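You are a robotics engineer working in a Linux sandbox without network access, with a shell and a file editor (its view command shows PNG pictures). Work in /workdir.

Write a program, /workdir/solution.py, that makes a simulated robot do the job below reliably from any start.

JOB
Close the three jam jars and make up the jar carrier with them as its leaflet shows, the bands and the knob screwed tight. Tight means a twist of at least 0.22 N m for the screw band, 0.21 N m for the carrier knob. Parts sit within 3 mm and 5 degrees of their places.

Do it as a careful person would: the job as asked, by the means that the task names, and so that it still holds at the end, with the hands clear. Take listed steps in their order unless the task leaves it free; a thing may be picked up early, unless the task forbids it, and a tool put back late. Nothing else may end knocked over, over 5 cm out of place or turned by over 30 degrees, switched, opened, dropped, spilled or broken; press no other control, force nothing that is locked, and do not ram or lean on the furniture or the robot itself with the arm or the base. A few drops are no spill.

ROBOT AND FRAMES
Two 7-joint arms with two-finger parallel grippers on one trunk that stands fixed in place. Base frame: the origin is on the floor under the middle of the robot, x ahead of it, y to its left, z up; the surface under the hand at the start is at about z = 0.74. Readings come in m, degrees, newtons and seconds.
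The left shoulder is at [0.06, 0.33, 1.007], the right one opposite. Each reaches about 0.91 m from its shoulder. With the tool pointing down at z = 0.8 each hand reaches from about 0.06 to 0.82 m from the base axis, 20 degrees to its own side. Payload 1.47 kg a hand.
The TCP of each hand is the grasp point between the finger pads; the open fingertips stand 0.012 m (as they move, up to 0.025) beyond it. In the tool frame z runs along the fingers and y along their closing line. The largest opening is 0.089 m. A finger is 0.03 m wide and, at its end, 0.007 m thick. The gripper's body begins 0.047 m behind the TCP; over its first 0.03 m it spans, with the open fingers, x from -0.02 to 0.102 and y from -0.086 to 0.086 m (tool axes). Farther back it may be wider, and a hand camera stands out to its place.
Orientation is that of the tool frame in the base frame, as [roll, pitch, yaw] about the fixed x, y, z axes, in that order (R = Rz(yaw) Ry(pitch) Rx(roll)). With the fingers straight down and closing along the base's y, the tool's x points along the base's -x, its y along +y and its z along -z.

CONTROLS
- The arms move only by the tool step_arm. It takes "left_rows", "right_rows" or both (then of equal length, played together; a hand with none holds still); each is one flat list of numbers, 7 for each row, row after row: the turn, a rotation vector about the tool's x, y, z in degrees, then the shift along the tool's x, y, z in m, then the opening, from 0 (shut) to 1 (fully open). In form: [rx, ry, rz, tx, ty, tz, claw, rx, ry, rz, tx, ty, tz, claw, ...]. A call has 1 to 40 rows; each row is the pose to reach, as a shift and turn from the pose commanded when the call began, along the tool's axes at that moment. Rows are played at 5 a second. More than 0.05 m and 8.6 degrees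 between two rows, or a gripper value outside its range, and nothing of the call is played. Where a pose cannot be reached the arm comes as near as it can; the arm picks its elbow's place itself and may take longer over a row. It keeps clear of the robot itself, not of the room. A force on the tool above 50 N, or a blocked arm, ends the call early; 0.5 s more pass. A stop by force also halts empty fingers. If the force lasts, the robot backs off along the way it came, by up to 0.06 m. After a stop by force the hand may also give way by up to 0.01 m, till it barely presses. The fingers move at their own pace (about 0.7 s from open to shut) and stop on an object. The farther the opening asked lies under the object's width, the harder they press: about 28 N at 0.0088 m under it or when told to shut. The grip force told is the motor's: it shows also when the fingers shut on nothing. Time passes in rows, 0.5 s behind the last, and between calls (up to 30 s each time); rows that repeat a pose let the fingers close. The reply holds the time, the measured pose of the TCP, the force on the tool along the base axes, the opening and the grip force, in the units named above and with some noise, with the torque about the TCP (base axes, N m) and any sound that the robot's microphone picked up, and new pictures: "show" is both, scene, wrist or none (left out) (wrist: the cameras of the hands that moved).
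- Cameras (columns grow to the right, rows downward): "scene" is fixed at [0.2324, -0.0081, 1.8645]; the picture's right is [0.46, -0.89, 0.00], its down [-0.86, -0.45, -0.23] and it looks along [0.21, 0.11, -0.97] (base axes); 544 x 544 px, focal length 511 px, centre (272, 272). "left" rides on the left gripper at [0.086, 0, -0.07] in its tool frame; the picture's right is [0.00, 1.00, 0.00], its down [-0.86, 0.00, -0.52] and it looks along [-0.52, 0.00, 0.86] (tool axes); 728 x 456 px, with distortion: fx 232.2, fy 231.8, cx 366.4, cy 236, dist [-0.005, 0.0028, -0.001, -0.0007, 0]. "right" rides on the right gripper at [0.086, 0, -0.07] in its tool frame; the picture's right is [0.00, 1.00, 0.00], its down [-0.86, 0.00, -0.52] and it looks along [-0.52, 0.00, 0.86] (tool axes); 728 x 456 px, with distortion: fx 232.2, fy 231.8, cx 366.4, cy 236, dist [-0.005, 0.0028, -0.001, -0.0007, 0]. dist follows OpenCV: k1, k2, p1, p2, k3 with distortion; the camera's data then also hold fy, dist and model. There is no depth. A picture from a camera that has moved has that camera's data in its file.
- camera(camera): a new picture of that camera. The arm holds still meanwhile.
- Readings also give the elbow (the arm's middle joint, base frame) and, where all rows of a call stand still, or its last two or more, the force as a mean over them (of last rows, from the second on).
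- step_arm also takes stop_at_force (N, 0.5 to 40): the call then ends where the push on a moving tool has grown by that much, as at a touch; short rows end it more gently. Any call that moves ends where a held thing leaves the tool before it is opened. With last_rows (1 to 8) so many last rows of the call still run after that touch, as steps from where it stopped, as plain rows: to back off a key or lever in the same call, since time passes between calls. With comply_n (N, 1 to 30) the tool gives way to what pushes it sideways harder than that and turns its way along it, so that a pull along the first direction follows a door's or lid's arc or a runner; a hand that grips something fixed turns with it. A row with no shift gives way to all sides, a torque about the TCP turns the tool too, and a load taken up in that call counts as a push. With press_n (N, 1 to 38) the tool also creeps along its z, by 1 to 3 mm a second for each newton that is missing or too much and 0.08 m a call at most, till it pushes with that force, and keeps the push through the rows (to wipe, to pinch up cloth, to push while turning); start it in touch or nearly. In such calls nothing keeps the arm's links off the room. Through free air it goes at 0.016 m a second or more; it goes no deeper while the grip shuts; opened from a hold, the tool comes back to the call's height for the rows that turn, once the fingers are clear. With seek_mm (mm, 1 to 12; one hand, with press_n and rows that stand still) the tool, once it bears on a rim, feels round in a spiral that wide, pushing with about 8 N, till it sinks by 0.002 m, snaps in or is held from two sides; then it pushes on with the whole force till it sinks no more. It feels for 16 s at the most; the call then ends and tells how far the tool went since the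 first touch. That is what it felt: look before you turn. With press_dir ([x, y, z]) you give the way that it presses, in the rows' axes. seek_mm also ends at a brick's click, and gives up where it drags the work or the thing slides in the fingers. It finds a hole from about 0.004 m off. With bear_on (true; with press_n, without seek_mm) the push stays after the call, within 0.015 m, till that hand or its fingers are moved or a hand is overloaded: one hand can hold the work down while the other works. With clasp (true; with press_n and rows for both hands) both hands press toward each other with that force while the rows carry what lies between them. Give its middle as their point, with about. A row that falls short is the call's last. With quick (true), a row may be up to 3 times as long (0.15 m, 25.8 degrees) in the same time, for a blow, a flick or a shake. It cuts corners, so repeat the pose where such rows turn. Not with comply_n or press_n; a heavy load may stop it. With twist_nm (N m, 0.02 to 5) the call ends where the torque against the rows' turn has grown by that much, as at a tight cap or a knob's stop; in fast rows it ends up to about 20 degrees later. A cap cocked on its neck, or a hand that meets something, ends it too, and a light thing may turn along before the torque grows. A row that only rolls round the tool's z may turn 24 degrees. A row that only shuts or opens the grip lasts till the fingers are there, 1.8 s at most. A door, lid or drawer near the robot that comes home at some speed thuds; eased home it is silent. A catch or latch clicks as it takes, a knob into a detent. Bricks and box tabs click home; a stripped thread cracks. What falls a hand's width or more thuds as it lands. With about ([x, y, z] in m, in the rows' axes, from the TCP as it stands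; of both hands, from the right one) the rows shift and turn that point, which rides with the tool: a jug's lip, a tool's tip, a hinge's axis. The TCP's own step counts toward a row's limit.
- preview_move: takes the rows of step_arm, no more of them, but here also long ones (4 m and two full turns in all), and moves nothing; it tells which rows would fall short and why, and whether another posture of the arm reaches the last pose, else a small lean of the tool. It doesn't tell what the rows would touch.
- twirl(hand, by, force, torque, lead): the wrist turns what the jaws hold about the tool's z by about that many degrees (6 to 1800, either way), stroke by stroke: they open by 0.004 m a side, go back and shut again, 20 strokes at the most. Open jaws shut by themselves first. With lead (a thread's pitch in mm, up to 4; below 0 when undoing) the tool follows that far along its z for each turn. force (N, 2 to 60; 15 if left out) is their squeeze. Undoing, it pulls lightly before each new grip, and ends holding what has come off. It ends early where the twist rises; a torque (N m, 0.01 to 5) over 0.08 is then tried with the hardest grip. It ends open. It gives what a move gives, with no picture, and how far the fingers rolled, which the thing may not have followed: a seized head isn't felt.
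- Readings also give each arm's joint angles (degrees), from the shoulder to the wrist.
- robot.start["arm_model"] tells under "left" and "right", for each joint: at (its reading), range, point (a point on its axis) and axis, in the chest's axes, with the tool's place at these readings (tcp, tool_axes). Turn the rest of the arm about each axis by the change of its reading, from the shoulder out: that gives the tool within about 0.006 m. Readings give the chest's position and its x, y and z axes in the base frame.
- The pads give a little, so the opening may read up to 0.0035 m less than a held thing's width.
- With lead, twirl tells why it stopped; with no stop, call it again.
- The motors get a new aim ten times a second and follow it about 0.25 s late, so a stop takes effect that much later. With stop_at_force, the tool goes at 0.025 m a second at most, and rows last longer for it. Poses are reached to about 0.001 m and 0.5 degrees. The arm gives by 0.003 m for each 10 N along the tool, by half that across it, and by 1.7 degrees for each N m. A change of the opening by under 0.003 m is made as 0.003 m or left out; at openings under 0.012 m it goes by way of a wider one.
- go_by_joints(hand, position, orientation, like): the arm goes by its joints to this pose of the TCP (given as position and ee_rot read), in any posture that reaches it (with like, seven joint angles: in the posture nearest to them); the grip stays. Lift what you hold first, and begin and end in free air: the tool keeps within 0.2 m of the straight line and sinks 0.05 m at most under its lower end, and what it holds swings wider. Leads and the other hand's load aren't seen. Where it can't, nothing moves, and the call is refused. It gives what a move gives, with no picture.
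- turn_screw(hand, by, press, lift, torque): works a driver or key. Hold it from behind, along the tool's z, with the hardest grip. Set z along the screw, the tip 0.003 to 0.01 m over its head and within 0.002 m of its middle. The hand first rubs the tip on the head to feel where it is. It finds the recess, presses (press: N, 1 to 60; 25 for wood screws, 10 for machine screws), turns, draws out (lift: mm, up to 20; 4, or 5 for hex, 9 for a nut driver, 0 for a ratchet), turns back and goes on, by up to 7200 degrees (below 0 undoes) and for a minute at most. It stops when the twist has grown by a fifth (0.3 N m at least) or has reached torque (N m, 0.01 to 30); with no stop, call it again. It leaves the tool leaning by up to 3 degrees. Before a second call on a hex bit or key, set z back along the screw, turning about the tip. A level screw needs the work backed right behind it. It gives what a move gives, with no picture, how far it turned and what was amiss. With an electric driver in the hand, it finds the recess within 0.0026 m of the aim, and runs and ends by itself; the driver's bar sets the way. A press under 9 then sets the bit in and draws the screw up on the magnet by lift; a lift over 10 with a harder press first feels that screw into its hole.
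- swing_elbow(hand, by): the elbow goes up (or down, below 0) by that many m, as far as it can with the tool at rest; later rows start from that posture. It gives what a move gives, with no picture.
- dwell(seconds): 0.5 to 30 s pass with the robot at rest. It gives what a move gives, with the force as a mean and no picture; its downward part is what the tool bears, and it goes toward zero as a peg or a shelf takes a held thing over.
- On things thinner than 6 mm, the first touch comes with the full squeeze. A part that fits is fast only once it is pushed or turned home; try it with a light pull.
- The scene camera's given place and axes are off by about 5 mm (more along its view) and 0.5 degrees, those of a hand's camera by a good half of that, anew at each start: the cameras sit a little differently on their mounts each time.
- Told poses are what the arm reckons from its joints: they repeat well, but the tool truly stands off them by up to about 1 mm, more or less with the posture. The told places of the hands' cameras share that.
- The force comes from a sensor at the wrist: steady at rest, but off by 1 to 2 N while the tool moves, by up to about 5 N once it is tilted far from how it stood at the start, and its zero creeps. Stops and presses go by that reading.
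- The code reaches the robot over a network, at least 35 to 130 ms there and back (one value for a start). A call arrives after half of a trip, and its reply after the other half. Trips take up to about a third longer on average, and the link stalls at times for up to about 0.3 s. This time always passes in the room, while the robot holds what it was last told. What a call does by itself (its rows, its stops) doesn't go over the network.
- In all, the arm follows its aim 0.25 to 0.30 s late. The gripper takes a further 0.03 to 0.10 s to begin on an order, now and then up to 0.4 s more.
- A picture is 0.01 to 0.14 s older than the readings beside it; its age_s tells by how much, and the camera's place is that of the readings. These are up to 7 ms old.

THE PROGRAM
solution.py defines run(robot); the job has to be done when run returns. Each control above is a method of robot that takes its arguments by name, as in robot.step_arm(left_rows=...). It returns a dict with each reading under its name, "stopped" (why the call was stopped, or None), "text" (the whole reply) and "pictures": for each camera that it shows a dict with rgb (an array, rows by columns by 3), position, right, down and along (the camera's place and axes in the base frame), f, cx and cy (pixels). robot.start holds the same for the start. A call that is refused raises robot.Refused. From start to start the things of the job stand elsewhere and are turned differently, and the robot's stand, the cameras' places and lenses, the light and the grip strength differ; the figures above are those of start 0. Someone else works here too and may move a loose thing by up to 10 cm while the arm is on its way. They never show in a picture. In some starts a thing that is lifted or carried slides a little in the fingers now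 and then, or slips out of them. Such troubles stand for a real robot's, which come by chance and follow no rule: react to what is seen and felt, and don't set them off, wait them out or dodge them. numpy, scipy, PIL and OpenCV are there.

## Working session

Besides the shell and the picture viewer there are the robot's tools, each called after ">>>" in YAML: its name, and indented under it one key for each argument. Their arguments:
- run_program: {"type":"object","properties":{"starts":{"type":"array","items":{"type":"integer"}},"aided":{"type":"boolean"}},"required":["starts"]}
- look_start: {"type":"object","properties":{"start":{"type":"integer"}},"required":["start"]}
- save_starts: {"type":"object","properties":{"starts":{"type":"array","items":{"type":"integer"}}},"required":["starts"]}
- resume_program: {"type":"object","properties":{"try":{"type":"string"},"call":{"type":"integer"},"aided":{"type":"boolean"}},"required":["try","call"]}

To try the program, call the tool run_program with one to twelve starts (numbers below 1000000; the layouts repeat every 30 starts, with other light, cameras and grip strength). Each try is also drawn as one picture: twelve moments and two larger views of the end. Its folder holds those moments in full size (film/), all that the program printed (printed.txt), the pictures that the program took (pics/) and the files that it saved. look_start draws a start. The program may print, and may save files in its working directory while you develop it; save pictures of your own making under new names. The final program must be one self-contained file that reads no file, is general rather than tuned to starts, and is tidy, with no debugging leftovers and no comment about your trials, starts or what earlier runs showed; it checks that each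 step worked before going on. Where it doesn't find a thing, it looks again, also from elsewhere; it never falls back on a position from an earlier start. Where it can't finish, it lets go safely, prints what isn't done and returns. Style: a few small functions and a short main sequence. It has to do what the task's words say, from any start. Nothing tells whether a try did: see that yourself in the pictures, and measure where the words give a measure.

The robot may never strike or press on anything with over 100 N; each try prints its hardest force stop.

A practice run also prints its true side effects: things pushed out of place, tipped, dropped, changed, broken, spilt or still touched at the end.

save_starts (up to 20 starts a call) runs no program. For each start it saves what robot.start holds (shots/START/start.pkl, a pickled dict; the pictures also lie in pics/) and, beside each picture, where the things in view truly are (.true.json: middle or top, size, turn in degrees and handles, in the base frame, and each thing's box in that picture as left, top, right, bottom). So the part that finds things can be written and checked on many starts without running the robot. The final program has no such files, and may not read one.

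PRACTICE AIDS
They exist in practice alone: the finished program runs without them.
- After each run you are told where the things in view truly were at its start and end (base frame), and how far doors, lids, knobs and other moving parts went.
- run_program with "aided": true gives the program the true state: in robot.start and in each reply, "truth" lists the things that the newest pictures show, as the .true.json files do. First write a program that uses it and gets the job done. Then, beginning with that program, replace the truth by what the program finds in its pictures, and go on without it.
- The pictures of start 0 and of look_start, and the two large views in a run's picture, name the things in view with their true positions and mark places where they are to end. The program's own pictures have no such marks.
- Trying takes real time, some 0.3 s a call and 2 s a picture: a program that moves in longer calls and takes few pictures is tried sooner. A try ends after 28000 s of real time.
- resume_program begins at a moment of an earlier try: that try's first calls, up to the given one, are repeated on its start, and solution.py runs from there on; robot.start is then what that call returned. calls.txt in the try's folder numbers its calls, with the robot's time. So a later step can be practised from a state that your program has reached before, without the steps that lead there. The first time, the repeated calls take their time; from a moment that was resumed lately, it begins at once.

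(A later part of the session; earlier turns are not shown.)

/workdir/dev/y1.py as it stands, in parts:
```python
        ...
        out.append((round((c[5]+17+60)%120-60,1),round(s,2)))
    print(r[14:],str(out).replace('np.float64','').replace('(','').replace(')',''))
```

```bash
cd /workdir && cat src/e_bench.py src/z_dev.py
```

```text
class Bench:
    """What is known of the things on the table, and the looks that keep it up to date."""

    def __init__(self, robot):
        self.robot = robot
        self.hands = [Hand(robot, 'left'), Hand(robot, 'right')]
        self.views = []
        self.carrier = None
        self.fixtures = []
        self.loose = []
        self.stacks = [[], [], [], []]
        self.under_way = None
        self.wanted = {name: kind.count for name, kind in KINDS.items()}

    def things(self, without=()):
        every = [self.carrier, *self.fixtures, *self.loose, *sum(self.stacks, [])]
        return [t for t in every if t not in without]

    def other(self, hand):
        return self.hands[hand is self.hands[0]]

    def seat(self, kind, place):
        return level([*pockets(self.carrier), self.carrier.foot][place], TABLE + KINDS[kind].seat)

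    def survey(self):
        """Finds all things, from further viewpoints too as long as one is missing."""
        self.views = []
        for viewpoints in (((0.38, 0.45), (0.64, 0.36), (0.5, 0.06)), ((0.5, 0.3), (0.34, 0.15), (0.68, 0.1))):
            for hand in self.hands:
                self.other(hand).park()
                hand.opening = FULL_OPENING
                for x, y in viewpoints:
                    hand.travel(np.array([x, y * hand.sign, TABLE + 0.34]), tool_frame(0, 20), TABLE + 0.25)
                    self.views.append(hand.look())
            hand.park()
            self.views.append(View(self.robot.camera(camera='scene')['pictures']['scene']))
            carriers = find(self.views, 'carrier')
            if carriers and self.take_stock(carriers[0]):
                return
        if not carriers:
            raise Trouble('the carrier is nowhere to be seen')

    def take_stock(self, carrier):
        """Notes the things that the survey shows, and tells whether all are there."""
        if self.carrier is None:
            self.carrier = carrier
            self.fixtures = find(self.views, 'leaflet', yaws=range(-21, 22, 3))[:1]
        elif apart(carrier.foot, self.carrier.foot) > 0.008:
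            self.shift_carrier(carrier.foot, self.carrier.yaw)
        boards = find(self.views, 'board', yaws=range(0, 180, 4))[:1]
        self.fixtures = [t for t in self.fixtures if t.kind == 'leaflet'] + boards
        self.loose = [t for t in find(self.views, 'ring', BOARD_TOP) if boards and room(t.foot[None], boards) < 0.001]
        for kind in filter(self.wanted.get, KINDS):
            others = self.things([self.carrier] * (kind == 'closed jar'))
            found = [t for t in find(self.views, kind) if room(t.foot[None], others) > 0.004]
            self.loose += found[:max(self.wanted[kind] - sum(t.kind == kind for t in self.loose), 0)]
        for part in self.loose:
            part.foot[2] += KINDS['jar'].seat * (apart(part.foot, self.carrier.foot) < 0.1)
        return len(self.loose) >= sum(self.wanted.values())

    def calibrate(self):
        """Each hand looks at the carrier and the parts round it from four sides, to learn how its camera sits."""
        for hand in self.hands:
            self.other(hand).park()
            out, views = azimuth(self.carrier.foot - hand.shoulder), []
            back = np.clip(apart(self.carrier.foot, hand.shoulder) - 0.6, 0, 0.09)
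            for turn, height in ((-135, 0.2), (-45, 0.27), (45, 0.2), (135, 0.27)):
                position = level(self.carrier.foot - back * heading(out), TABLE + height)
                hand.travel(position, tool_frame(out + turn), TABLE + 0.2)
                views.append(hand.look())
            hand.mount = calibrate(views, [self.carrier, *(t for t in self.loose if t.kind in ('jar', 'ring', 'band'))])
        self.find_carrier(hand.look())

    def shift_carrier(self, foot, yaw):
        for thing in sum(self.stacks, []):
            thing.foot = foot + turned(UP * (yaw - self.carrier.yaw)) @ (thing.foot - self.carrier.foot)
        self.carrier.foot, self.carrier.yaw = foot, yaw

    def find_carrier(self, view):
        """Measures the carrier's place and turn in a view from well above it."""
        foot = spot(view, 'carrier', self.carrier.foot, 0.13)
        if foot is None:
            raise Trouble('the carrier is no longer where it stood')
        self.shift_carrier(foot, self.carrier.yaw)
        edges = [outline(view, stack[-1].kind, stack[-1].foot) if stack else outline(view, 'pocket', pocket)
                 for stack, pocket in zip(self.stacks, pockets(self.carrier))]
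        change, _ = fit_edges(view, np.concatenate(edges), foot, [[0, 0, 0, 0, 0, 60]])
        self.shift_carrier(foot, self.carrier.yaw + change[5])

    def see_carrier(self, hand, view):
        """Measures the carrier's place, from higher up if need be, and tells how far it has been moved."""
        before = self.carrier.foot
        foot = locate(view, 'carrier', before, 0.01)
        if foot is not None and apart(foot, before) < 0.004:
            self.shift_carrier(foot, self.carrier.yaw)
        else:
            hand.move(level(hand.position, max(hand.position[2], TABLE + 0.25)))
            self.find_carrier(hand.look())
        return apart(self.carrier.foot, before)

    def see_seat(self, view, kind, place):
        """Where the foot of a part has to go: on the jar that stands there, else on the carrier itself."""
        seat = self.seat(kind, place)
        if kind not in ('ring', 'lid', 'band'):
            return seat
        jar = self.stacks[place][0]
        foot = None if kind == 'band' else locate(view, 'jar' if kind == 'ring' else 'mouth', jar.foot, 0.002, 0.55)
        if foot is not None:
            jar.foot = foot
        return level(jar.foot, seat[2])

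    def bare(self, spots, *radii):
        """The share of bare table round each spot."""
        return np.max([view.share('table', spots[:, None] + disc(0, *radii, count=6)) for view in self.views], axis=0)

    def free_spots(self, hands, pitch=0.01):
        """The places on the table that these hands reach, and the room round each; the roomiest come first."""
        spots = grid(np.arange(0.3, 0.75, pitch), np.arange(-0.45, 0.45, pitch), [TABLE])
        spots = spots[[all(0.3 < apart(s, h.shoulder) < 0.67 for h in hands) for s in spots]]
        rooms = np.minimum(room(spots, self.things()), 0.09) - (self.bare(spots, 0.02, 0.045) < 0.95)
        order = np.argsort(abs(spots[:, 0] - 0.5) / 50 - rooms)
        return spots[order], rooms[order]

    def route(self, hand, start, goal):
        """A curve over the table between two points that keeps to bare ground as far as it can."""
        share = np.linspace(0, 1, 31)[:, None]
        bows = grid(*[np.linspace(-0.24, 0.24, 7)] * 2, [0])
        curves = level(start, TABLE) + share * level(goal - start, 0) + 3 * share * (1 - share) * (
            (1 - share) * bows[:, None, None] + share * bows[None, :, None])
        points = curves.reshape(-1, 3)
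        far = np.linalg.norm((points - hand.shoulder)[:, :2], axis=1)
        risk = 1 + 3 * (1 - self.bare(points, 0.04)) + 2 * (room(points, self.things()) < 0.05)
        risk += 8 * (np.linalg.norm(points - self.carrier.foot, axis=1) < 0.15)
        risk += 50 * ((far < 0.26) | (far > max(0.68, apart(start, hand.shoulder), apart(goal, hand.shoulder))))
        curves, risk = curves.reshape(-1, len(share), 3), risk.reshape(-1, len(share))
        return curves[np.sum(np.linalg.norm(np.diff(curves, axis=1), axis=2) * risk[:, 1:], axis=1).argmin()]

    def station(self, hand, holder):
        """Where the holder can take a jar from the hand, low over bare table, and the holder's frame for it."""
        body = np.r_[box((0.102, 0.102), (-0.025, 0.025), np.arange(-0.24, -0.03, 0.03))[::3],
                     grid([0.06], np.linspace(-0.08, 0.08, 5), np.arange(-0.45, 0.03, 0.03))]
        spots, rooms = self.free_spots([hand], 0.03)
        poses = [(spot + 0.117 * UP, level_frame(azimuth(spot - holder.shoulder) - holder.sign * swing))
                 for spot in spots[rooms >= min(rooms[0], 0.06)] for swing in (25, 45, 65)]
        poses = [(p, f) for p, f in poses if all(holder.reaches(p - back * f[:, 2], f) for back in (0, 0.13, 0.26))]
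        if not poses:
            raise Trouble('there is no place where both hands can work on the jar')
        positions, frames = map(np.array, zip(*poses))
        rises = headroom(positions[:, None] + body @ frames.swapaxes(1, 2), self.things())
        costs = rises + 0.4 * np.linalg.norm(positions - hand.position, axis=1) + 0.02 * abs(frames[:, 0, 2])
        best = np.argmin(costs - 0.15 * self.bare(positions - 0.117 * UP, 0.06, 0.09))
        return positions[best] + rises[best] * UP, frames[best]


# ---------------- development only ----------------
import pickle,builtins,inspect,traceback
NAMES={'glass-top jar':'jar','sealing ring':'ring','glass disc lid':'lid','screw band':'band','wooden sleeve':'sleeve','carrier knob':'knob','jar carrier':'carrier','ribbed drying board':'board','jar carrier leaflet':'leaflet'}
DATA=[];LAST={'T':[]}
LOG=open('log.txt','w',buffering=1)
np.set_printoptions(precision=4,suppress=True,linewidth=200)
def log(*a): builtins.print(*a,file=LOG)
def print(*a): builtins.print(*a);log('   PRINT',*a)
def stack(n=3):
    f=inspect.currentframe().f_back.f_back;o=[]
    while f and len(o)<n:
        if f.f_code.co_name not in('play','follow','w','run','look','<genexpr>'):o.append(f.f_code.co_name)
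        f=f.f_back
    return '<'.join(o)
_read=Hand.read
def read(self,r):
    s=_read(self,r)
    ex=' | '.join(l for l in r['text'].split('\n') if not l.startswith(('left_','right_','chest','time_s')) and 'joints allow' not in l and not l.startswith('truth'))[:220] if r['time_s']>0 else ''
    q=r[self.side+'_joint angles']
    log(f"{r['time_s']:.1f}",self.side[0],stack(),self.position.round(4).tolist(),r[self.side+'_ee_rot'],'F',self.force.tolist(),'T',self.twist,'w',self.width,'q',round(q[2]),round(q[6]),ex)
    return s
Hand.read=read
class Spy:
    def __init__(s,r): s.r=r;s.job=None
    def __getattr__(s,k): return getattr(s.r,k)
    def camera(s,camera):
        r=s.r.camera(camera=camera);pic=dict(r['pictures'][camera])
        T=[dict(kind=NAMES[t['name']],foot=np.array([*t['centre'][:2],t['foot_top_z'][0]]),centre=np.array(t['centre']),yaw=t['yaw'],tilt=t['tilt']) for t in r.get('truth',[]) if t['name'] in NAMES]
        pic['rgb']=cv2.imencode('.png',np.ascontiguousarray(pic['rgb']))[1]
        d=dict(pic=pic,truth=T,tag=stack(2),cam=camera);LAST['T']=T
        for h in LAST['job'].hands:
            if h.side==camera: d.update(position=h.position,frame=h.frame,width=h.width,mount=h.mount,hold=h.hold and dict(kind=h.hold.part.kind,lie=h.hold.lie,bias=h.hold.bias))
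        pickle.dump(d,open('d%03d.pkl'%len(DATA),'wb'));log('   PIC',len(DATA),d['tag']);DATA.append(0)
        return r
def nearest(kind,p):
    if kind=='closed jar':
        t=nearest('band',p+0.066*UP);return t and dict(t,foot=t['foot']-0.066*UP,centre=t['centre']-0.033*UP)
    c=[t for t in LAST['T'] if t['kind']==kind]
    return min(c,key=lambda t:np.linalg.norm(t['foot']-p)) if c else None
def wrap_(owner,name,after):
    f=owner[name] if isinstance(owner,dict) else getattr(owner,name)
    def w(*a,**k):
        r=f(*a,**k)
        try: after(r,*a,**k)
        except Exception: log('DEVERR',traceback.format_exc())
        return r
    owner.__setitem__(name,w) if isinstance(owner,dict) else setattr(owner,name,w)
def a_fit(r,*a,**k): LAST['share']=r[1]
wrap_(globals(),'fit_edges',a_fit)
def a_loc(r,view,kind,foot,span,least=0):
    t=nearest({'mouth':'jar'}.get(kind,kind),foot)
    log('   LOC',kind,stack(3),r,'share %.2f'%LAST['share'],'moved',None if r is None else ((r-foot)[:2]*1000).round(1),'ERR',None if t is None or r is None else ((r-t['foot'])*1000).round(1),t and t['tilt'])
wrap_(globals(),'locate',a_loc)
wrap_(globals(),'seated',lambda r,v,k,f:a_loc(r,v,k,f,0))
def a_hold(r,hand,view,span):
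    h=hand.hold;top=hand.position+hand.frame@h.lie[:3];t=nearest(h.part.kind,top);tr=None
    if t: tr=((hand.frame.T@(t['centre']-hand.position)+h.frame()[:,2]*KINDS[h.part.kind].height/2-h.lie[:3])*1000).round(1),t['tilt']
    log('   HOLD',h.part.kind,stack(2),span,((r[0]-h.lie)*[1000,1000,1000,1]).round(1),'share %.2f'%r[1],'TRUE',tr)
wrap_(Hand,'see_hold',a_hold)
wrap_(Job,'lower',lambda r,s,hand,*a:log('   SHORT',hand.hold.part.kind,round(r*1000,1)))
wrap_(Hand,'seek',lambda r,s:log('   SEEK',(r*1000).round(1)))
wrap_(Hand,'wring',lambda r,s:log('   TWIST',r))
wrap_(Job,'plan',lambda r,s,kind,goal,*a:log('   PLAN',kind,goal,r and (r.hand.side,r.part.foot,r.tilt,r.turn)))
wrap_(Job,'see_height',lambda r,s,hand,part,tr:log('   HEIGHT',part.kind,r,'share %.2f'%LAST['share'],(nearest(part.kind,r) or {}).get('foot')))
wrap_(Bench,'station',lambda r,s,h,k:log('   STATION',k.side,r[0],round(azimuth(r[1][:,2]))))
def a_car(r,s,*a):
    t=nearest('carrier',s.carrier.foot);log('   CARRIER',s.carrier.foot,round(s.carrier.yaw,1),'share %.2f'%LAST['share'],t and round((s.carrier.yaw-t['yaw']-30+60)%120-60,1))
wrap_(Bench,'see_carrier',a_car);wrap_(Bench,'find_carrier',a_car)
wrap_(Bench,'take_stock',lambda r,s,c:log('   STOCK',r,[(t.kind,t.foot.round(3).tolist(),t.yaw) for t in [s.carrier,*s.fixtures,*s.loose]]))
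wrap_(globals(),'calibrate',lambda r,*a:log('   MOUNT',(r*[1000,1000,1000,1,1,1]).round(2)))
wrap_(Bench,'__init__',lambda r,s,robot:LAST.update(job=s))
_run=run
def run(robot):
    try: _run(Spy(robot))
    except Exception:
        log(traceback.format_exc());raise
```

```bash
cd /workdir && cat src/f_job.py
```

```text
@dataclass
class Plan:
    cost: float
    hand: Hand
    part: Thing
    tilt: float
    turn: float


class Job(Bench):
    """The steps of the work."""

    def plan(self, kind, goal, below, upright):
        """The best hand, part and way to hold it for bringing a part to the goal, if there is one."""
        plans, parts = [], [t for t in self.loose if t.kind == kind]
        for hand, tilt in product(self.hands, [0] if upright else [0, 10, 20, 30, 40]):
            _, put_cost = best_turn(hand, kind, goal, tilt, self.things(below + parts))
            for part in parts if put_cost < np.inf else []:
                turn, take_cost = self.take_turn(hand, part, tilt)
                cost = put_cost + take_cost + tilt / 20 + apart(part.foot, hand.shoulder) + apart(goal, hand.shoulder)
                plans.append(Plan(cost, hand, part, tilt, turn))
        return min((p for p in plans if p.cost < np.inf), key=lambda p: p.cost, default=None)

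    def take_turn(self, hand, part, tilt):
        boards = [t for t in self.fixtures if t.kind == 'board']
        if part.kind == 'ring' and part.foot[2] > TABLE + BOARD_TOP / 2:
            turns = boards[0].yaw + np.array([-90, 90])
            return best_turn(hand, 'ring', part.foot, tilt, self.things([part, *boards]), turns)
        return best_turn(hand, part.kind, part.foot, tilt, self.things([part]))

    def take(self, plan):
        hand, part, kind = plan.hand, plan.part, KINDS[plan.part.kind]
        frame, offset = tool_frame(plan.turn, plan.tilt), hold_offset(part.kind, plan.tilt)
        self.other(hand).park()
        if abs(hand.joints[2]) > 45:
            hand.park()
        hand.opening = kind.opening
        hand.travel(level(part.foot - frame @ offset, part.foot[2] + kind.height + 0.10), frame, TABLE + 0.21)
        foot = spot(hand.look(), part.kind, part.foot, 0.02)
        if foot is None:
            raise Trouble(f'the {part.kind} is no longer where it stood')
        part.foot, position = foot, foot - frame @ offset
        hand.settle(level(position, foot[2] + kind.height + 0.04), frame)
        if locate(hand.look(), part.kind, foot, 0.003) is None:
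            raise Trouble(f'the {part.kind} is no longer where it stood')
        touch = part.kind == 'ring'
        hand.move(position - 0.002 * touch * UP, frame, stop_at_force=3 if touch else 6)
        if hand.position[2] > position[2] + 0.003:
            raise Trouble(f'the fingers met something over the {part.kind}')
        self.grasp(hand, part, plan.tilt)
        self.loose.remove(part)

    def grasp(self, hand, part, tilt):
        """Shuts the fingers on a standing part, and makes sure by their gap and by sight that they have it."""
        kind = KINDS[part.kind]
        hand.grip(0)
        if abs(hand.width - kind.width) < 0.003:
            x, _, z = hand.frame.T @ (part.foot + kind.height * UP - hand.position)
            lie = np.array([x, hold_offset(part.kind, tilt)[1], z, tilt])
            hand.hold = Hold(part, lie, np.zeros(4))
            seen, share = hand.see_hold(hand.look(), 0.002)
            hand.hold.bias = (seen - lie) * np.all(abs(seen - lie) < [0.0025, 0.002, 0.0035, 4])
            if share > 0.3 and np.all(abs(seen - lie) < [0.004, 0.004, 0.004 + THREAD * (part.kind == 'closed jar'), 8]):
                return
        hand.hold = None
        hand.grip(kind.opening)
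        raise Trouble(f'the fingers missed the {part.kind}')

    def carry(self, hand, goal, turn, halt=False):
        """Carries the held thing upright till its foot is at the goal, never higher than it has to be.

        With halt it stops short of the carrier."""
        hold, kind = hand.hold, KINDS[hand.hold.part.kind]
        feet = self.route(hand, hand.position + hand.frame @ hold.foot(), goal) + CLEARANCE * UP
        ends = (hand.position, azimuth(hand.frame[:, 1]) + 90), (goal, turn)
        turns = np.linspace(*(azimuth(p - hand.shoulder) + hand.wrist_angle(p, t) for p, t in ends), len(feet))
        frames = np.array([tool_frame(t, hold.lie[3]) for t in turns])
        positions = feet - frames @ hold.foot()
        body = np.r_[gripper_points(hand.width)[::2], hold.foot() + disc(0, kind.radius) @ hold.frame().T]
        rises = headroom(positions[:, None] + body @ frames.swapaxes(1, 2), self.things())
        positions[:, 2] += np.max(rises * (np.linalg.norm(feet[:, None] - feet, axis=2) < 0.04), axis=1)
        poses = [(level(hand.position, positions[0, 2]), frames[0]), *zip(positions, frames)]
        end = goal - frames[-1] @ hold.foot()
        if halt:
            outside = np.flatnonzero(np.linalg.norm(feet - self.carrier.foot, axis=1) > 0.14)
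            hand.follow(poses[:max(outside, default=-1) + 2], step=0.02)
        elif end[2] > positions[-1, 2] - 0.005:
            hand.follow([*poses, (end, frames[-1])], step=0.02)
        else:
            hand.follow(poses, step=0.02)
            hand.move(end, frames[-1], stop_at_force=6)

    def turn_at(self, hand, goal, below):
        """The turn of the hand for putting the held thing at the goal."""
        kind = hand.hold.part.kind
        turn, cost = best_turn(hand, kind, goal, hand.hold.lie[3], self.things(below))
        if cost == np.inf:
            raise Trouble(f'this hand cannot bring the {kind} to its place')
        return turn

    def bring(self, hand, place):
        """Carries the held thing over its seat, looking at how it lies before it enters the carrier; tells the turn."""
        kind = hand.hold.part.kind
        seat = self.seat(kind, place)
        turn, hover = self.turn_at(hand, seat, self.stacks[place]), level(seat, TABLE + KINDS[kind].hover)
        self.carry(hand, hover, turn, halt=True)
        hand.review_hold(hand.look())
        self.carry(hand, hover, turn)
        return turn

    def lower(self, hand, goal, turn, entry):
        """Lowers the held thing upright till it bears on something; tells how far over the goal that is."""
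        frame = tool_frame(turn, hand.hold.lie[3])
        position = goal - frame @ hand.hold.foot()
        hand.move(level(position, hand.position[2]), frame)
        hand.settle(position + (entry + 0.006) * UP, frame)
        hand.move(position - 0.005 * UP, frame, stop_at_force=2 if hand.hold.part.kind == 'ring' else 4)
        return hand.position[2] - position[2]

    def put_on(self, hand, place):
        """Puts the held thing on its seat, feeling for the way in where it meets a rim."""
        kind = hand.hold.part.kind
        for _ in range(3):
            turn = self.bring(hand, place)
            view = hand.look()
            hand.review_hold(view)
            if self.see_carrier(hand, view) > 0.006:
                continue
            goal = self.see_seat(view, kind, place)
            short = self.lower(hand, goal, turn, KINDS[kind].entry - KINDS[kind].seat)
            slack = 0.006 if kind == 'ring' else 0.0033
            if short > slack and kind != 'ring':
                shift = hand.seek()
                short, goal = short + shift[2], level(goal + shift, goal[2])
            if short < slack:
                return self.leave(hand, goal)
        raise Trouble(f'the {kind} does not go onto its seat')

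    def set_down(self, hand, at):
        """Puts the held thing on the table, feeling for it."""
        self.carry(hand, at + CLEARANCE * UP, self.turn_at(hand, at, []))
        hand.move(hand.position - (CLEARANCE + SAG) * UP, stop_at_force=3)
        self.loose.append(self.leave(hand, at))

    def leave(self, hand, foot):
        """Lets go of the held thing, whose foot is at this place, and draws the hand up off it."""
        part = hand.hold.part
        part.foot = foot
        hand.let_go(part.kind)
        hand.move(level(hand.position, foot[2] + KINDS[part.kind].height + 0.075))
        return part

    def check_seated(self, hand, part):
        foot = seated(hand.look(), part.kind, part.foot - RING_DROP * (part.kind == 'ring') * UP)
        if foot is None:
            raise Trouble(f'the {part.kind} does not sit in its place')
        part.foot = foot

    def choose(self, kind, place):
        """A plan for bringing a part to its place; the part first goes by way of the table if it has to change hands."""
        for _ in range(3):
            plan = self.plan(kind, self.seat(kind, place), self.stacks[place], kind not in ('jar', 'lid', 'sleeve'))
            if plan:
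                return plan
            at = self.free_spots(self.hands)[0][0]
            plan = self.plan(kind, at, [], kind == 'ring')
            if plan:
                self.take(plan)
                self.set_down(plan.hand, at)
        raise Trouble(f'no {kind} is within reach')

    def look_at_seat(self, kind, place):
        """The part of this kind that already sits in the place, if there is one."""
        foot = self.seat(kind, place) - RING_DROP * (kind == 'ring') * UP
        if self.stacks[place][:1] and place < 3:
            foot = level(self.stacks[place][0].foot, foot[2])
        hand = min(self.hands, key=lambda h: apart(foot, h.shoulder))
        self.other(hand).park()
        hand.opening = FULL_OPENING
        position = level(foot, max(foot[2] + KINDS[kind].height + 0.075, TABLE + 0.19))
        hand.travel(position, tool_frame(azimuth(foot - hand.shoulder)), TABLE + 0.21)
        view = hand.look()
        foot = seated(view, kind, foot)
        return None if foot is None else Thing(kind, foot)

    def fit(self, kind, place):
        """Brings a part of this kind to its place; a closed jar has its band tightened on the way."""
        part = self.look_at_seat(kind, place) if self.under_way == (kind, place) else None
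        if part is None:
            self.draw_carrier_near()
            plan = self.choose(kind, place)
            self.take(plan)
            if kind == 'closed jar':
                self.tighten_band(plan.hand, self.other(plan.hand))
            else:
                self.under_way = kind, place
            part = self.put_on(plan.hand, place)
            self.check_seated(plan.hand, part)
        self.stacks[place].append(part)
        self.wanted[kind] -= 1

    def insist(self, step, *arguments):
        """Does a step; after trouble it empties the hands, looks at everything anew and tries again."""
        for _ in range(3):
            try:
                return step(*arguments)
            except Trouble as trouble:
                print('Looking again:', trouble)
                self.empty_hands()
                self.survey()
        return step(*arguments)

    def empty_hands(self):
        for hand in self.hands:
            if hand.hold:
                with suppress(Trouble):
                    self.set_down(hand, self.free_spots([hand])[0][0])

    def draw_carrier_near(self):
        """Draws the carrier by its post till an upright hand reaches all its places."""
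        def far(shift, margin):
            places = [*(level(p, TABLE + 0.14) for p in pockets(self.carrier)), level(self.carrier.foot, TABLE + 0.205)]
            return not all(any(h.reaches(p + shift + margin * heading(azimuth(p - h.shoulder)), tool_frame(0))
                               for h in self.hands) for p in places)

        if not far(0, 0):
            return
        others = [*self.fixtures, *self.loose]
        shifts = [length * heading(way) for length in np.arange(0.01, 0.17, 0.01) for way in range(90, 271, 10)]
        shifts = [s for s in shifts if not far(s, 0.012)
                  and room(self.carrier.foot + np.linspace(0.2, 1, 5)[:, None] * s, others).min() > 0.105]
        if not shifts:
            return
        hand = min(self.hands, key=lambda h: apart(self.carrier.foot, h.shoulder))
        self.other(hand).park()
        position = level(self.carrier.foot, POST_TOP - 0.012)
        frame = hand.leaning(position + 0.06 * UP, tool_frame(azimuth(position - hand.shoulder)))
        hand.opening = 0.04
        hand.travel(position + 0.06 * UP, frame, TABLE + 0.21)
        self.find_carrier(hand.look())
        if apart(self.carrier.foot, position) < 0.01:
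            hand.move(level(self.carrier.foot, position[2]), frame, stop_at_force=6)
            hand.grip(0)
            hand.slide(shifts[0], stop_at_force=30)
            hand.grip(0.04)
            self.shift_carrier(level(hand.position, TABLE), self.carrier.yaw)
            hand.move(hand.position + 0.06 * UP)
            self.find_carrier(hand.look())

    def reach_thread(self, place, height, most):
        """Brings the hand with the longest stroke over the topmost part at a place; tells it and its stroke."""
        part, others = self.stacks[place][-1], self.things(self.stacks[place])
        foot = level(part.foot, TABLE + height - KINDS[part.kind].grip)
        strokes = {hand: longest_stroke(hand, part.kind, foot, others, most) for hand in self.hands}
        hand = max(self.hands, key=lambda h: strokes[h][1] * (1 if h.parked else 2))
        turn, length = strokes[hand]
        if length < 30:
            raise Trouble(f'there is no room to turn the {part.kind}')
        self.other(hand).park()
        hand.opening = KINDS[part.kind].width + 0.01
        hand.travel(level(foot, TABLE + height + 0.07), tool_frame(turn), TABLE + 0.18)
        self.check_seated(hand, part)
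        return hand, level(part.foot, TABLE + height), turn, length

    def run_band_down(self, place):
        """Screws the band down as far as it goes with the jar standing free."""
        hand, position, turn, length = self.reach_thread(place, 0.111, 120)
        hand.run_on(position, turn, length)
        self.loose.append(Thing('closed jar', level(position, TABLE + KINDS['jar'].seat)))
        self.stacks[place] = []
        self.wanted['closed jar'] += 1

    def see_height(self, hand, part, travel):
        """Where a part is that has run down its thread by up to this much."""
        view, foot = hand.look(), part.foot - travel / 2 * UP
        change, _ = fit_edges(view, outline(view, part.kind, foot), foot, [*sideways(0.004), [0, 0, travel / 2, 0, 0, 0]])
        return foot + change[:3]

    def tighten_band(self, hand, holder):
        """Holds the closed jar out over bare table, where the holder has it by its side while the band is tightened."""
        station, frame = self.station(hand, holder)
        way, hold = frame[:, 2], hand.hold
        aside = level(station - 0.2 * way, TABLE + 0.31)
        self.carry(hand, level(station, TABLE + CLEARANCE), 0)
        holder.grip(FULL_OPENING)
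        holder.swing_to(aside, frame, SIDEWAYS_JOINTS)
        try:
            hand.review_hold(hand.look())
            upright = tool_frame(0, hold.lie[3])
            hand.settle(station + 0.063 * UP - upright @ hold.lie[:3], upright)
            top = hand.position + hand.frame @ hold.lie[:3]
            holder.slide(top - 0.063 * UP - 0.1 * way - holder.position)
            holder.slide(top - 0.063 * UP - holder.position, stop_at_force=8)
            holder.grip(0)
            if abs(holder.width - KINDS['jar'].width) > 0.003:
                raise Trouble('the second hand missed the jar')
            self.turn_band(hand, top)
        finally:
            holder.grip(FULL_OPENING)
            holder.slide(station - 0.1 * way - holder.position if apart(holder.position, station) < 0.1 else 0 * way)
            holder.slide(aside - holder.position)
            holder.park()

    def turn_band(self, hand, top):
        """Tightens the band while the other hand has the jar, and takes the jar back in any case."""
        hold = hand.hold
        hand.let_go('band')
        try:
            hand.tighten('band', top, 0, 90, 8, 3)
        finally:
            hand.move(top, tool_frame(0))
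            hand.hold = Hold(hold.part, np.array([0, 0, 0.0025, 0]), hold.bias)
            hand.grip(0)
        hand.review_hold(hand.look())

    def screw_knob(self):
        hand, position, turn, length = self.reach_thread(3, 0.176, 270)
        hand.tighten('knob', position, turn, length, 16, 8)
        hand.move(position + 0.05 * UP)
        knob = self.stacks[3][-1]
        if self.see_height(hand, knob, THREAD)[2] > knob.foot[2] - THREAD / 2:
            raise Trouble('the knob binds before it is down')

    def make_up(self):
        self.survey()
        self.calibrate()
        for kind in ('jar', 'ring', 'lid', 'band'):
            supply = np.mean([t.foot for t in self.loose if t.kind == kind] or [self.carrier.foot], axis=0)
            for place in sorted(range(3), key=lambda k: -apart(self.seat(kind, k), supply)):
                self.insist(self.fit, kind, place)
                if kind == 'band':
                    self.insist(self.run_band_down, place)
                    self.insist(self.fit, 'closed jar', place)
        self.insist(self.fit, 'sleeve', 3)
        self.insist(self.fit, 'knob', 3)
        self.insist(self.screw_knob)


def run(robot):
    job = Job(robot)
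    try:
        job.make_up()
        print('The carrier is made up; the bands and the knob are tight.')
    except (Trouble, robot.Refused) as trouble:
        print('Not finished:', trouble)
        job.empty_hands()
    for hand in job.hands:
        hand.park()
```

```bash
cd /workdir && ls . dev exp tries 2>/dev/null | head -150; cat dev/ed.py dev/st1.py dev/rep.py dev/s1.py dev/v7.py
```

```text
.:
build.sh
dev
exp
exp.sh
m_scene.png
old
pics
runs
shots
solution.py
src
start0
stats.py
t.png
t.py
t2.png

dev:
b1.py
c1.py
data.py
e1.py
e2.py
ed.py
geo.py
h1.py
h2.py
h3.py
ik.py
k1.py
k2.py
kin.py
lib.py
lib0.py
m1.py
m2.py
mont.py
mounts.pkl
mv.py
o1.py
p1.py
p2.py
p3.py
p4.py
p5.py
p6.py
q.py
r1.py
r2.py
reach.py
rep.py
rh.py
s1.py
s2.py
s3.py
s4.py
shots.py
st1.py
truth.py
v1.py
v2.py
v3.py
v4.py
v5.py
v6.py
v7.py
y1.py

exp:
drop1.py
drop2.py
table1.py
table2.py
def sub(f,a,b,n=1):
    f='/workdir/src/'+f+'.py';s=open(f).read();assert s.count(a)>=1,(f,a);open(f,'w').write(s.replace(a,b) if n==0 else s.replace(a,b,n))
def between(f,a,b,new):
    f='/workdir/src/'+f+'.py';s=open(f).read();i=s.index(a);j=s.index(b,i) if b else len(s);open(f,'w').write(s[:i]+new+s[j:])
from p4 import *
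import time
Z={'jar':(0.74,0.748),'ring':(0.74,0.754,0.822),'lid':(0.74,0.826),'band':(0.74,0.82,0.814,0.817),'sleeve':(0.74,0.815),'knob':(0.74,0.882,0.875)}
done=set();ims=[]
for r,D,T in surveys(sys.argv[1:]):
    odd=[t for t in T if t['kind'] in Z and (min(t['tilt'],180-t['tilt'] if t['kind']=='ring' else 999)>4 or min(abs(t['foot'][2]-z) for z in Z[t['kind']])>0.003)]
    for o in odd:
        key=r,o['kind'],tuple(o['centre'].round(2))
        if key in done or o['centre'][2]<0.7: continue
        done.add(key)
        DD=[load(f) for f in D];V=[vw(d) for d in DD];k=o['kind']
        things=[Thing(t['kind'],t['foot']) for t in T if t['kind'] in Z and t is not o]
        places=grid(np.arange(0.26,0.85,0.01),np.arange(-0.55,0.65,0.01),TABLE+np.array([0.01,0.035,0.065,0.095]))
        t0=time.time();out=[]
        for p in stray_places(V,k,things,places):
            c,a,f=fit_stray([v for v in V[:-1]],k,things,p)
            out.append(f"[{np.linalg.norm(p-o['centre'])*1000:.0f}mm -> {((c-o['centre'])*1000).round()} tilt {np.degrees(np.arccos(a[2])):.0f} f {f:.2f}]")
        print(r,k,o['centre'],o['tilt'],*out,'%.1fs'%(time.time()-t0))
        j=np.argmin([np.linalg.norm(v.eye-o['centre']) for v in V]);u=V[j].pixels(o['centre']).astype(int)
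        im=np.pad(DD[j]['pic']['rgb'],((60,60),(60,60),(0,0)))[max(u[1],0):u[1]+120,max(u[0],0):u[0]+120]
        if im.size: ims.append(label(cv2.resize(im,(240,240)),r[:3]+r[-2:]+k))
sheet(ims,8,'/workdir/t.png')
import sys,re,glob,numpy as np
for r in sorted(sum((glob.glob('/workdir/runs/'+a) for a in sys.argv[1:]),[])):
    L=open(r+'/log.txt').read().split('\n');print('==',r[14:],len(L));tw=[];errs=[];sh=[];t='0'
    for i,l in enumerate(L):
        if l[:1].isdigit():t=l.split()[0]
        show=False
        if l.startswith('   LOC'):
            m=re.search(r'ERR \[ *(\S+) +(\S+)',l)
            if m: errs.append(np.hypot(float(m[1]),float(m[2])));show=errs[-1]>2
            show|=' None share' in l
        elif l.startswith('   HOLD'):
            m=re.search(r'(0\.0\d+) \[([^\]]*)\] share (\S+)',l);v=np.array(m[2].split(),float)
            tr=re.search(r'TRUE \(array\(\[([^\]]*)\]\), (\d+)',l)
            big=tr and (abs(np.array(tr[1].split(','),float))[:2].max()>2 or int(tr[2])>2 or abs(float(tr[1].split(',')[2]))>(3.5 if 'closed' in l else 1.5))
            show=big or float(m[3])<0.4 and m[1]!='0.012' or (m[1]=='0.002' and 'grasp' not in l and (abs(v)>[1.5,1.5,3.5 if 'closed' in l else 2,2.5]).any()) or 'grasp' in l and (abs(v)>[2,2,2,3]).any()
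        elif l.startswith('   SHORT'): show=abs(float(l.split()[-1]))>2.4
        elif l.startswith('   TWIST'): tw.append(float(l.split()[-1]))
        elif l.startswith(('   PRINT','   SEEK','   HEIGHT','DEVERR','Traceback')): show=True
        elif 'left the tool' in l or 'heard' in l or 'blocked' in l or 'above 50' in l: print('  ',l[:70],'...',l[l.find(' w '):][:150])
        if show: print('  ',t,re.sub(r' +',' ',l.replace('array',''))[:170])
    print('   twists',tw,'loc err p50/p95',np.percentile(errs or [0],[50,95]).round(1))
import re,glob,sys,numpy as np,collections
D=collections.defaultdict(list)
for f in sum((glob.glob(f'/workdir/runs/{a}/log.txt') for a in sys.argv[1:]),[]):
    for l in open(f):
        m=re.match(r'   (LOC|HOLD) (closed jar|\w+) (\w+)\S* (.*)share (\S+)',l)
        if m and not(m[1]=='HOLD' and m[4].startswith('0.012')):
            e=re.search(r'ERR \[ *(\S+) +(\S+)',l)
            D[m[1],m[3],m[2]].append((float(m[5]),np.hypot(float(e[1]),float(e[2])) if e else 0))
for k in sorted(D):
    a=np.array(D[k]);print(*k,len(a),'share low',np.sort(a[:,0])[:5],'med',np.median(a[:,0]),'err',np.percentile(a[:,1],[50,90,100]).round(1))
from lib import *
ims=[]
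for a in sys.argv[2:]:
    r,n=a.split(':');r=glob.glob('/workdir/runs/'+r.replace('_','_start'))[0]
    for k in n.split(','):
        d=load(f'{r}/d{int(k):03d}.pkl');ims.append(label(d['pic']['rgb'],f"{r[14:]} {k} {d['tag']}"))
sheet(ims,min(len(ims),3 if len(ims)>4 else 2),'/workdir/t.png',float(sys.argv[1]))
```

```bash
cd /workdir && cat dev/lib.py dev/p4.py dev/p6.py exp/drop1.py exp/drop2.py exp/table1.py; ls runs | tail -40; for r in runs/02[5-9]*; do echo $r $(grep -c "Looking again" $r/log.txt) $(grep "PRINT" $r/log.txt | sed 's/   PRINT //; s/Looking again: //' | tr '\n' '|' | cut -c1-330); done
```

```text
import sys;sys.path.insert(0,'/workdir/dev')
exec(''.join(open(f'/workdir/src/{n}.py').read() for n in('a_head','c_see','c_fit','c_stray','b_hand','d_plan','e_bench','f_job')))
np.set_printoptions(precision=3,suppress=True,linewidth=200)
from data import *
from shots import shot,STARTS
def alld(pat='*'):
    return [load(f) for f in sorted(glob.glob(f'/workdir/runs/{pat}/d*.pkl'))]
import re
def tagged(pat,rx):
    """(picture, following log line) for the pictures whose following lines match rx"""
    out=[]
    for r in sorted(sum((glob.glob('/workdir/runs/'+a) for a in pat.split()),[])):
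        n=None
        for l in open(r+'/log.txt'):
            if l.startswith('   PIC'): n=int(l.split()[1])
            elif n is not None and re.search(rx,l):
                out.append((load(f'{r}/d{n:03d}.pkl'),l));n=None
    return out
def vw(d): return View(d['pic'],d.get('mount',np.zeros(6)))
def near(d,kind,p):
    c=[t for t in d['truth'] if t['kind']==kind]
    return min(c,key=lambda t:np.linalg.norm(t['foot']-p)) if c else None
from lib import *
import collections
def surveys(pats):
  for r in sorted(sum((glob.glob('/workdir/runs/'+a) for a in pats),[])):
    V=[];T={};D=[]
    for f in sorted(glob.glob(r+'/d*.pkl')):
        d=pickle.load(open(f,'rb'))
        if not d['tag'].startswith('survey'): V=[];T={};D=[];continue
        D.append(f)
        for t in d['truth']: T[t['kind'],tuple(t['foot'].round(2))]=t
        if d['cam']=='scene':
            yield r[14:],D,list(T.values())
            D=[];T={}
if __name__=='__main__':
  S=collections.defaultdict(list)
  for r,D,T in surveys(sys.argv[1:]):
    V=[vw(load(f)) for f in D]
    car=[t for t in T if t['kind']=='carrier'][0]
    for k in list(KINDS)[1:]:
        F=[t for t in find(V,k,BOARD_TOP*(k=='ring')) if apart(t.foot,car['foot'])>0.104]
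        tr=[t for t in T if t['kind']==k]
        for i,x in enumerate(F):
            e=min([apart(x.foot,t['foot']) for t in tr] or [9])
            pts=x.foot+MARKS[k][0][1]
            bare=[round(float(v.share('table',pts)),1) for v in V]
            like=[round(float(v.likeness(k,x.foot+grid(*[np.linspace(-.008,.008,5)]*2,[0])).max()),1) for v in V]
            S[k,e<0.012].append((sum(b>0.8 for b in bare),sum(l>0.5 for l in like)))
            if e>0.012: print(r,len(V),'FALSE',k,i,x.foot[:2],bare,like)
  for k in sorted(S): print(k,sorted(collections.Counter(S[k]).items()))
from p4 import *
src=open('/workdir/src/c_see.py').read();src=src[src.index('def find'):].replace('        best[np.linalg','        things[-1].score=best[k]\n        best[np.linalg')
exec(src)
seen=collections.Counter()
for r,D,T in surveys(sys.argv[1:]):
    seen[r]+=1
    if seen[r]>2: continue
    V=[vw(load(f)) for f in D]
    car=[t for t in T if t['kind']=='carrier'][0]
    F=find(V,'carrier')
    B=find(V,'board',yaws=range(0,180,4)) if seen[r]==1 else []
    Lf=find(V,'leaflet',yaws=range(-21,22,3)) if seen[r]==1 else []
    bt=[t for t in T if t['kind']=='band']
    print(r,len(V),[(round(x.score,2),round(apart(x.foot,car['foot']),3)) for x in F[:2]],'board',[round(x.score,2) for x in B[:1]],'leaf',[round(x.score,2) for x in Lf[:1]],
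     'band',[(round(x.score,2),min(apart(x.foot,t['foot']) for t in bt)<0.012) for x in find(V,'band')],'cj',[(round(x.score,2),min(apart(x.foot,t['foot']) for t in bt)<0.012) for x in find(V,'closed jar')])
def tru(job,hand,kind,p):
    hand.look();t=nearest(kind,p);return t
def trial(job):
    hand=job.hands[0];hand.opening=0
    p0=hand.position.copy();R=hand.frame.copy()
    foot=level(p0,0.748)
    for h,off in ((0.075,0),(0.075,0.003),(0.14,0),(0.14,0.002),(0.18,0),(0.18,0.002),(0.14,0.004)):
        hand.move(p0+0.03*UP,R);hand.settle(p0+h*UP+off*R[:,0],R)
        hand.grip(0.06)
        hand.grip(0.07)
        t=tru(job,hand,'jar',foot);print(h,off,t['foot'],t['tilt'])
        if t['tilt']>3 or apart(t['foot'],foot)>0.004: return
        hand.settle(level(t['foot'],p0[2]),R);hand.grip(0)
def run(robot):
    job=Job(Spy(robot));trial(job)
def tru(job,hand,kind,p):
    hand.look();t=nearest(kind,p);return t
def trial(job):
    hand=job.hands[0];hand.opening=0
    p0=hand.position.copy();R=hand.frame.copy()
    foot=level(p0,0.748)
    for h,off in ((0.14,0),(0.18,0)):
        hand.move(p0+0.03*UP,R);hand.settle(p0+h*UP+off*R[:,0],R)
        hand.grip(0.06)
        hand.grip(0.07)
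        t=tru(job,hand,'jar',foot);print(h,off,t['foot'],t['tilt'])
        if t['tilt']>3 or apart(t['foot'],foot)>0.004: return
        hand.settle(level(t['foot'],p0[2]),R);hand.grip(0)
    hand.move(p0+0.04*UP,R)
    at=np.array([0.5,-0.03,0.0])
    for h,tilt in ((0.08,0),(0.08,3),(0.08,6),(0.12,3),(0.08,10),(0.08,15)):
        hand.move(level(hand.position,0.88),tool_frame(0));hand.move(level(at,0.88));hand.move(level(at,0.829+h),tool_frame(0,tilt))
        hand.grip(0.06)
        hand.grip(0.08)
        t=tru(job,hand,'jar',level(at,0.74));print('table',h,tilt,t['foot'],t['tilt'])
        if t['tilt']>3: return
        hand.move(level(t['foot'],0.9),tool_frame(0));hand.settle(level(t['foot'],0.829),tool_frame(0));hand.grip(0)
def run(robot):
    job=Job(Spy(robot));trial(job)
def show(h,tag):
    h.look()
    print(tag,'F',h.force,'T',h.twist,'w',h.width,h.position,[(t['kind'],t['foot'].round(3).tolist(),t['yaw'],t['tilt']) for t in LAST['T'] if t['kind'] in('jar','band') and apart(t['foot'],h.position)<0.02])
def trial(job):
    h=job.hands[0];h.opening=0
    h.slide(0.035*UP);show(h,'up')
    h.move(np.array([0.52,-0.01,0.88]),tool_frame(20))
    h.move(np.array([0.52,-0.01,0.845]))
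    h.move(np.array([0.52,-0.01,0.83]),stop_at_force=4);show(h,'down')
    p=h.position.copy()
    for f in (10,20,30):
        h.grip(0.067);h.move(p-0.008*UP,tool_frame(20));h.grip(0)
        h.play([(np.zeros(3),np.zeros(3),0)]*8,press_n=f);show(h,f'press {f}')
        for k in range(5):
            s=h.play([(UP*a,np.zeros(3),0) for a in [*np.linspace(3,36,12),36]],press_n=f,twist_nm=0.45);show(h,f'  turn {bool(s)}')
            if s or h.twist>0.42:return
021_start45
021_start46
021_start47
021_start48
021_start49
021_start60
022_start41
023_start41
024_start41
025_start41
026_start45
026_start47
027_start31
027_start47
027_start48
027_start49
027_start60
027_start61
027_start62
027_start63
028_start31
028_start47
028_start48
028_start49
028_start60
028_start61
028_start62
028_start63
029_start64
029_start65
029_start66
029_start67
029_start68
029_start69
029_start70
029_start71
029_start72
029_start73
029_start74
029_start75
runs/025_start41 0 0.14 0 [0.591 0.064 0.748] 0|0.18 0 [0.591 0.065 0.748] 0|table 0.08 0 [ 0.501 -0.03 0.74 ] 0|table 0.08 3 [ 0.503 -0.031 0.74 ] 0|table 0.08 6 [ 0.507 -0.03 0.74 ] 0|table 0.12 3 [ 0.504 -0.031 0.74 ] 0|table 0.08 10 [ 0.511 -0.03 0.74 ] 0|table 0.08 15 [ 0.518 -0.029 0.74 ] 0|
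runs/026_start45 1 the seat of the lid does not show|The carrier is made up; the bands and the knob are tight.|
runs/026_start47 3 the seat of the ring does not show|the seat of the ring does not show|the seat of the ring does not show|Not finished: the seat of the ring does not show|
runs/027_start31 0 Not finished: it found no way there; nothing moved|
runs/027_start47 3 the fingers missed the closed jar|the fingers missed the closed jar|the fingers missed the closed jar|Not finished: the fingers missed the closed jar|
runs/027_start48 0 Not finished: it found no way there; nothing moved|
runs/027_start49 3 the lid does not sit in its place|the lid does not go onto its seat|the lid is no longer where it stood|Not finished: the lid is no longer where it stood|
runs/027_start60 5 the jar lies askew in the fingers|the ring slipped out of the fingers|the band does not sit in its place|the band does not sit in its place|the band does not sit in its place|Not finished: the band does not sit in its place|
runs/027_start61 4 the ring slipped out of the fingers|no ring is within reach|no ring is within reach|no ring is within reach|Not finished: no ring is within reach|
runs/027_start62 3 the band does not sit in its place|the band does not sit in its place|the band does not sit in its place|Not finished: the band does not sit in its place|
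runs/027_start63 0 Not finished: it found no way there; nothing moved|
runs/028_start31 0 The carrier is made up; the bands and the knob are tight.|
runs/028_start47 2 the ring slipped out of the fingers|the closed jar slipped out of the fingers|The carrier is made up; the bands and the knob are tight.|
runs/028_start48 2 the ring slipped out of the fingers|the closed jar lies askew in the fingers|The carrier is made up; the bands and the knob are tight.|
runs/028_start49 4 the ring does not go onto its seat|the lid is no longer where it stood|the lid slipped out of the fingers|the lid lies askew in the fingers|The carrier is made up; the bands and the knob are tight.|
runs/028_start60 5 the jar is no longer where it stood|the ring slipped out of the fingers|the ring slipped out of the fingers|the ring slipped out of the fingers|the ring is no longer where it stood|The carrier is made up; the bands and the knob are tight.|
runs/028_start61 0 The carrier is made up; the bands and the knob are tight.|
runs/028_start62 0 The carrier is made up; the bands and the knob are tight.|
runs/028_start63 0 The carrier is made up; the bands and the knob are tight.|
runs/029_start64 1 the ring slipped out of the fingers|The carrier is made up; the bands and the knob are tight.|
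runs/029_start65 1 the band is no longer where it stood|The carrier is made up; the bands and the knob are tight.|
runs/029_start66 6 the ring slipped out of the fingers|the ring slipped out of the fingers|the ring lies askew in the fingers|no ring is within reach|no ring is within reach|no ring is within reach|Not finished: no ring is within reach|
runs/029_start67 0 The carrier is made up; the bands and the knob are tight.|
runs/029_start68 0 The carrier is made up; the bands and the knob are tight.|
runs/029_start69 0 The carrier is made up; the bands and the knob are tight.|
runs/029_start70 3 the band is no longer where it stood|the band is no longer where it stood|the band is no longer where it stood|Not finished: the band is no longer where it stood|
runs/029_start71 1 the lid is no longer where it stood|The carrier is made up; the bands and the knob are tight.|
runs/029_start72 5 the ring slipped out of the fingers|the ring does not go onto its seat|no ring is within reach|no ring is within reach|no ring is within reach|Not finished: no ring is within reach|
runs/029_start73 2 the lid is no longer where it stood|the lid does not go onto its seat|The carrier is made up; the bands and the knob are tight.|
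runs/029_start74 4 the jar lies askew in the fingers|the ring does not sit in its place|the ring slipped out of the fingers|the ring does not sit in its place|Not finished: the ring lies askew in the fingers|
runs/029_start75 1 the jar is no longer where it stood|The carrier is made up; the bands and the knob are tight.|
```

```bash
cd /workdir/dev && timeout 550 python p6.py '028*' '029_start6*' 2>&1 | cut -c1-260 | sed 's/np.float64//g; s/np\.//g'
```

```text
028_start31 7 [((1.31), (0.001)), ((0.8), (0.042))] board [(1.21)] leaf [(0.98)] band [((1.17), True_), ((1.12), True_), ((1.12), True_)] cj []
028_start47 7 [((1.28), (0.004)), ((0.84), (0.037))] board [(1.17)] leaf [(1.0)] band [((1.14), True_), ((1.12), True_), ((1.12), True_)] cj []
028_start47 7 [((1.16), (0.002))] board [] leaf [] band [((1.17), True_), ((1.15), True_), ((1.13), True_)] cj []
028_start48 7 [((1.32), (0.003)), ((0.82), (0.041))] board [(1.19)] leaf [(1.04)] band [((1.13), True_), ((1.13), True_), ((1.12), True_)] cj []
028_start48 7 [((1.21), (0.001))] board [] leaf [] band [((1.15), True_), ((1.15), True_), ((1.14), True_)] cj []
028_start49 7 [((1.31), (0.002)), ((0.83), (0.04))] board [(1.21)] leaf [(1.02)] band [((1.18), True_), ((1.16), True_), ((1.09), True_)] cj []
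028_start49 7 [((1.2), (0.002))] board [] leaf [] band [((1.19), True_), ((1.19), True_), ((1.1), True_)] cj []
028_start60 7 [((1.28), (0.004)), ((0.94), (0.038))] board [(1.15)] leaf [(1.0)] band [((1.17), True_), ((1.14), True_), ((1.14), True_)] cj []
028_start60 7 [((1.23), (0.0)), ((0.86), (0.04))] board [] leaf [] band [((1.18), True_), ((1.14), True_), ((1.1), True_)] cj []
028_start61 7 [((1.28), (0.001)), ((0.8), (0.042))] board [(1.24)] leaf [(0.97)] band [((1.16), True_), ((1.12), True_), ((1.12), True_)] cj []
028_start62 7 [((1.32), (0.003)), ((0.8), (0.038))] board [(1.23)] leaf [(0.98)] band [((1.19), True_), ((1.15), True_), ((1.11), True_)] cj []
028_start63 7 [((1.28), (0.002)), ((0.83), (0.042))] board [(1.22)] leaf [(1.02)] band [((1.18), True_), ((1.16), True_), ((1.14), True_)] cj []
029_start64 7 [((1.25), (0.002)), ((0.85), (0.041))] board [(1.18)] leaf [(0.97)] band [((1.15), True_), ((1.15), True_), ((1.13), True_)] cj []
029_start64 7 [((1.18), (0.001)), ((0.77), (0.041))] board [] leaf [] band [((1.18), True_), ((1.17), True_), ((1.13), True_)] cj []
029_start65 7 [((1.29), (0.001)), ((0.81), (0.041))] board [(1.19)] leaf [(0.95)] band [((1.17), True_), ((1.16), True_), ((1.13), True_)] cj []
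029_start65 7 [((1.15), (0.001))] board [] leaf [] band [((1.13), True_)] cj [((1.03), True_), ((1.02), True_)]
029_start66 7 [((1.27), (0.002)), ((0.83), (0.038))] board [(1.19)] leaf [(0.95)] band [((1.15), True_), ((1.13), True_), ((1.08), True_)] cj []
029_start66 7 [((1.14), (0.002))] board [] leaf [] band [((1.19), True_), ((1.14), True_), ((1.09), True_)] cj []
029_start67 7 [((1.31), (0.003)), ((0.81), (0.04))] board [(1.18)] leaf [(0.87)] band [((1.19), True_), ((1.13), True_), ((1.1), True_)] cj []
029_start68 7 [((1.3), (0.002)), ((0.83), (0.038))] board [(1.21)] leaf [(1.0)] band [((1.15), True_), ((1.13), True_), ((1.11), True_)] cj []
029_start69 7 [((1.29), (0.002)), ((0.82), (0.043))] board [(1.21)] leaf [(1.02)] band [((1.18), True_), ((1.14), True_), ((1.14), True_)] cj []
```

```bash
cd /workdir/dev && cat s4.py && timeout 550 python s4.py '028*' '029*' 2>&1 | cut -c1-260 | tail -30
```

```text
from lib import *
import collections
# seated() candidates: edge share and colour share, for present and absent parts
L=tagged('021* 020* 026* 027*',r'LOC .* (check_seated|seated)')
nxt={'jar':'ring','ring':'lid','lid':'band'}
Z={'jar':0.748,'ring':0.822,'lid':0.826,'band':0.820,'sleeve':0.815,'knob':0.882,'closed jar':0.748}
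D=collections.defaultdict(list)
def ev(v,k,foot):
    colours,points,_=MARKS[k][0]
    fits=[fit_edges(v,outline(v,k,foot),foot,sideways(s)) for s in (0.002,0.005)]
    c,s=max(fits,key=lambda f:f[1]-30*np.linalg.norm(f[0]))
    return s,v.share(colours,foot+c[:3]+points),v.share(colours+' glare',foot+c[:3]+points),np.linalg.norm(c)*1000
for d,l in L:
    m=re.search(r'LOC (closed jar|\w+) ',l);k=m[1]
    t=near(d,'band' if k=='closed jar' else k,d['position']-0.08*UP)
    if t is None or apart(t['foot'],d['position'])>0.07: continue
    zt=t['foot'][2]-(0.066 if k=='closed jar' else 0)
    if abs(zt-Z[k])>0.007 or t['tilt']>3: print('odd',d['file'][14:],k,t['foot'],t['tilt']);continue
    f=level(t['foot'],Z[k])+[0.0007,-0.0007,0];v=vw(d)
    D[k].append(ev(v,k,f)+(d['file'][14:],))
    if k in nxt:
        D['no '+nxt[k]].append(ev(v,nxt[k],level(f,Z[nxt[k]]))+(d['file'][14:],))
for k,a in D.items():
    a.sort(key=lambda r:r[0]*r[2],reverse=k.startswith('no'))
    print(k,len(a))
    for r in a[:4]: print('    ',np.array(r[:4]).round(2),r[4])
     [0.45 0.12 0.12 6.59] 021_start43/d035.pkl
lid 37
     [0.41 1.   1.   2.88] 021_start44/d064.pkl
     [0.42 1.   1.   1.11] 021_start48/d070.pkl
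     [0.43 1.   1.   3.11] 020_start39/d075.pkl
     [0.48 1.   1.   0.21] 021_start46/d055.pkl
no band 37
     [0.28 0.67 0.67 2.33] 020_start36/d050.pkl
     [0.27 0.67 0.67 2.07] 020_start38/d060.pkl
     [0.28 0.58 0.58 0.64] 021_start42/d055.pkl
     [0.27 0.61 0.61 3.01] 026_start45/d050.pkl
band 67
     [0.25 1.   1.   3.11] 020_start36/d077.pkl
     [0.25 1.   1.   4.91] 020_start36/d086.pkl
     [0.25 1.   1.   3.11] 020_start39/d098.pkl
     [0.27 1.   1.   4.04] 021_start42/d080.pkl
sleeve 10
     [0.57 0.65 0.71 1.98] 026_start45/d116.pkl
     [0.59 0.78 0.78 0.94] 021_start46/d095.pkl
     [0.63 0.78 0.78 0.67] 021_start42/d095.pkl
     [0.68 0.68 0.74 0.66] 020_start39/d112.pkl
knob 10
     [0.66 1.   1.   1.33] 021_start41/d100.pkl
     [0.73 0.91 0.91 1.19] 021_start43/d108.pkl
     [0.67 1.   1.   0.86] 020_start34/d110.pkl
     [0.67 1.   1.   0.49] 026_start45/d122.pkl
closed jar 3
     [0.73 1.   1.   2.02] 026_start45/d111.pkl
     [0.77 1.   1.   0.79] 026_start45/d085.pkl
     [0.81 1.   1.   1.13] 026_start45/d098.pkl
```

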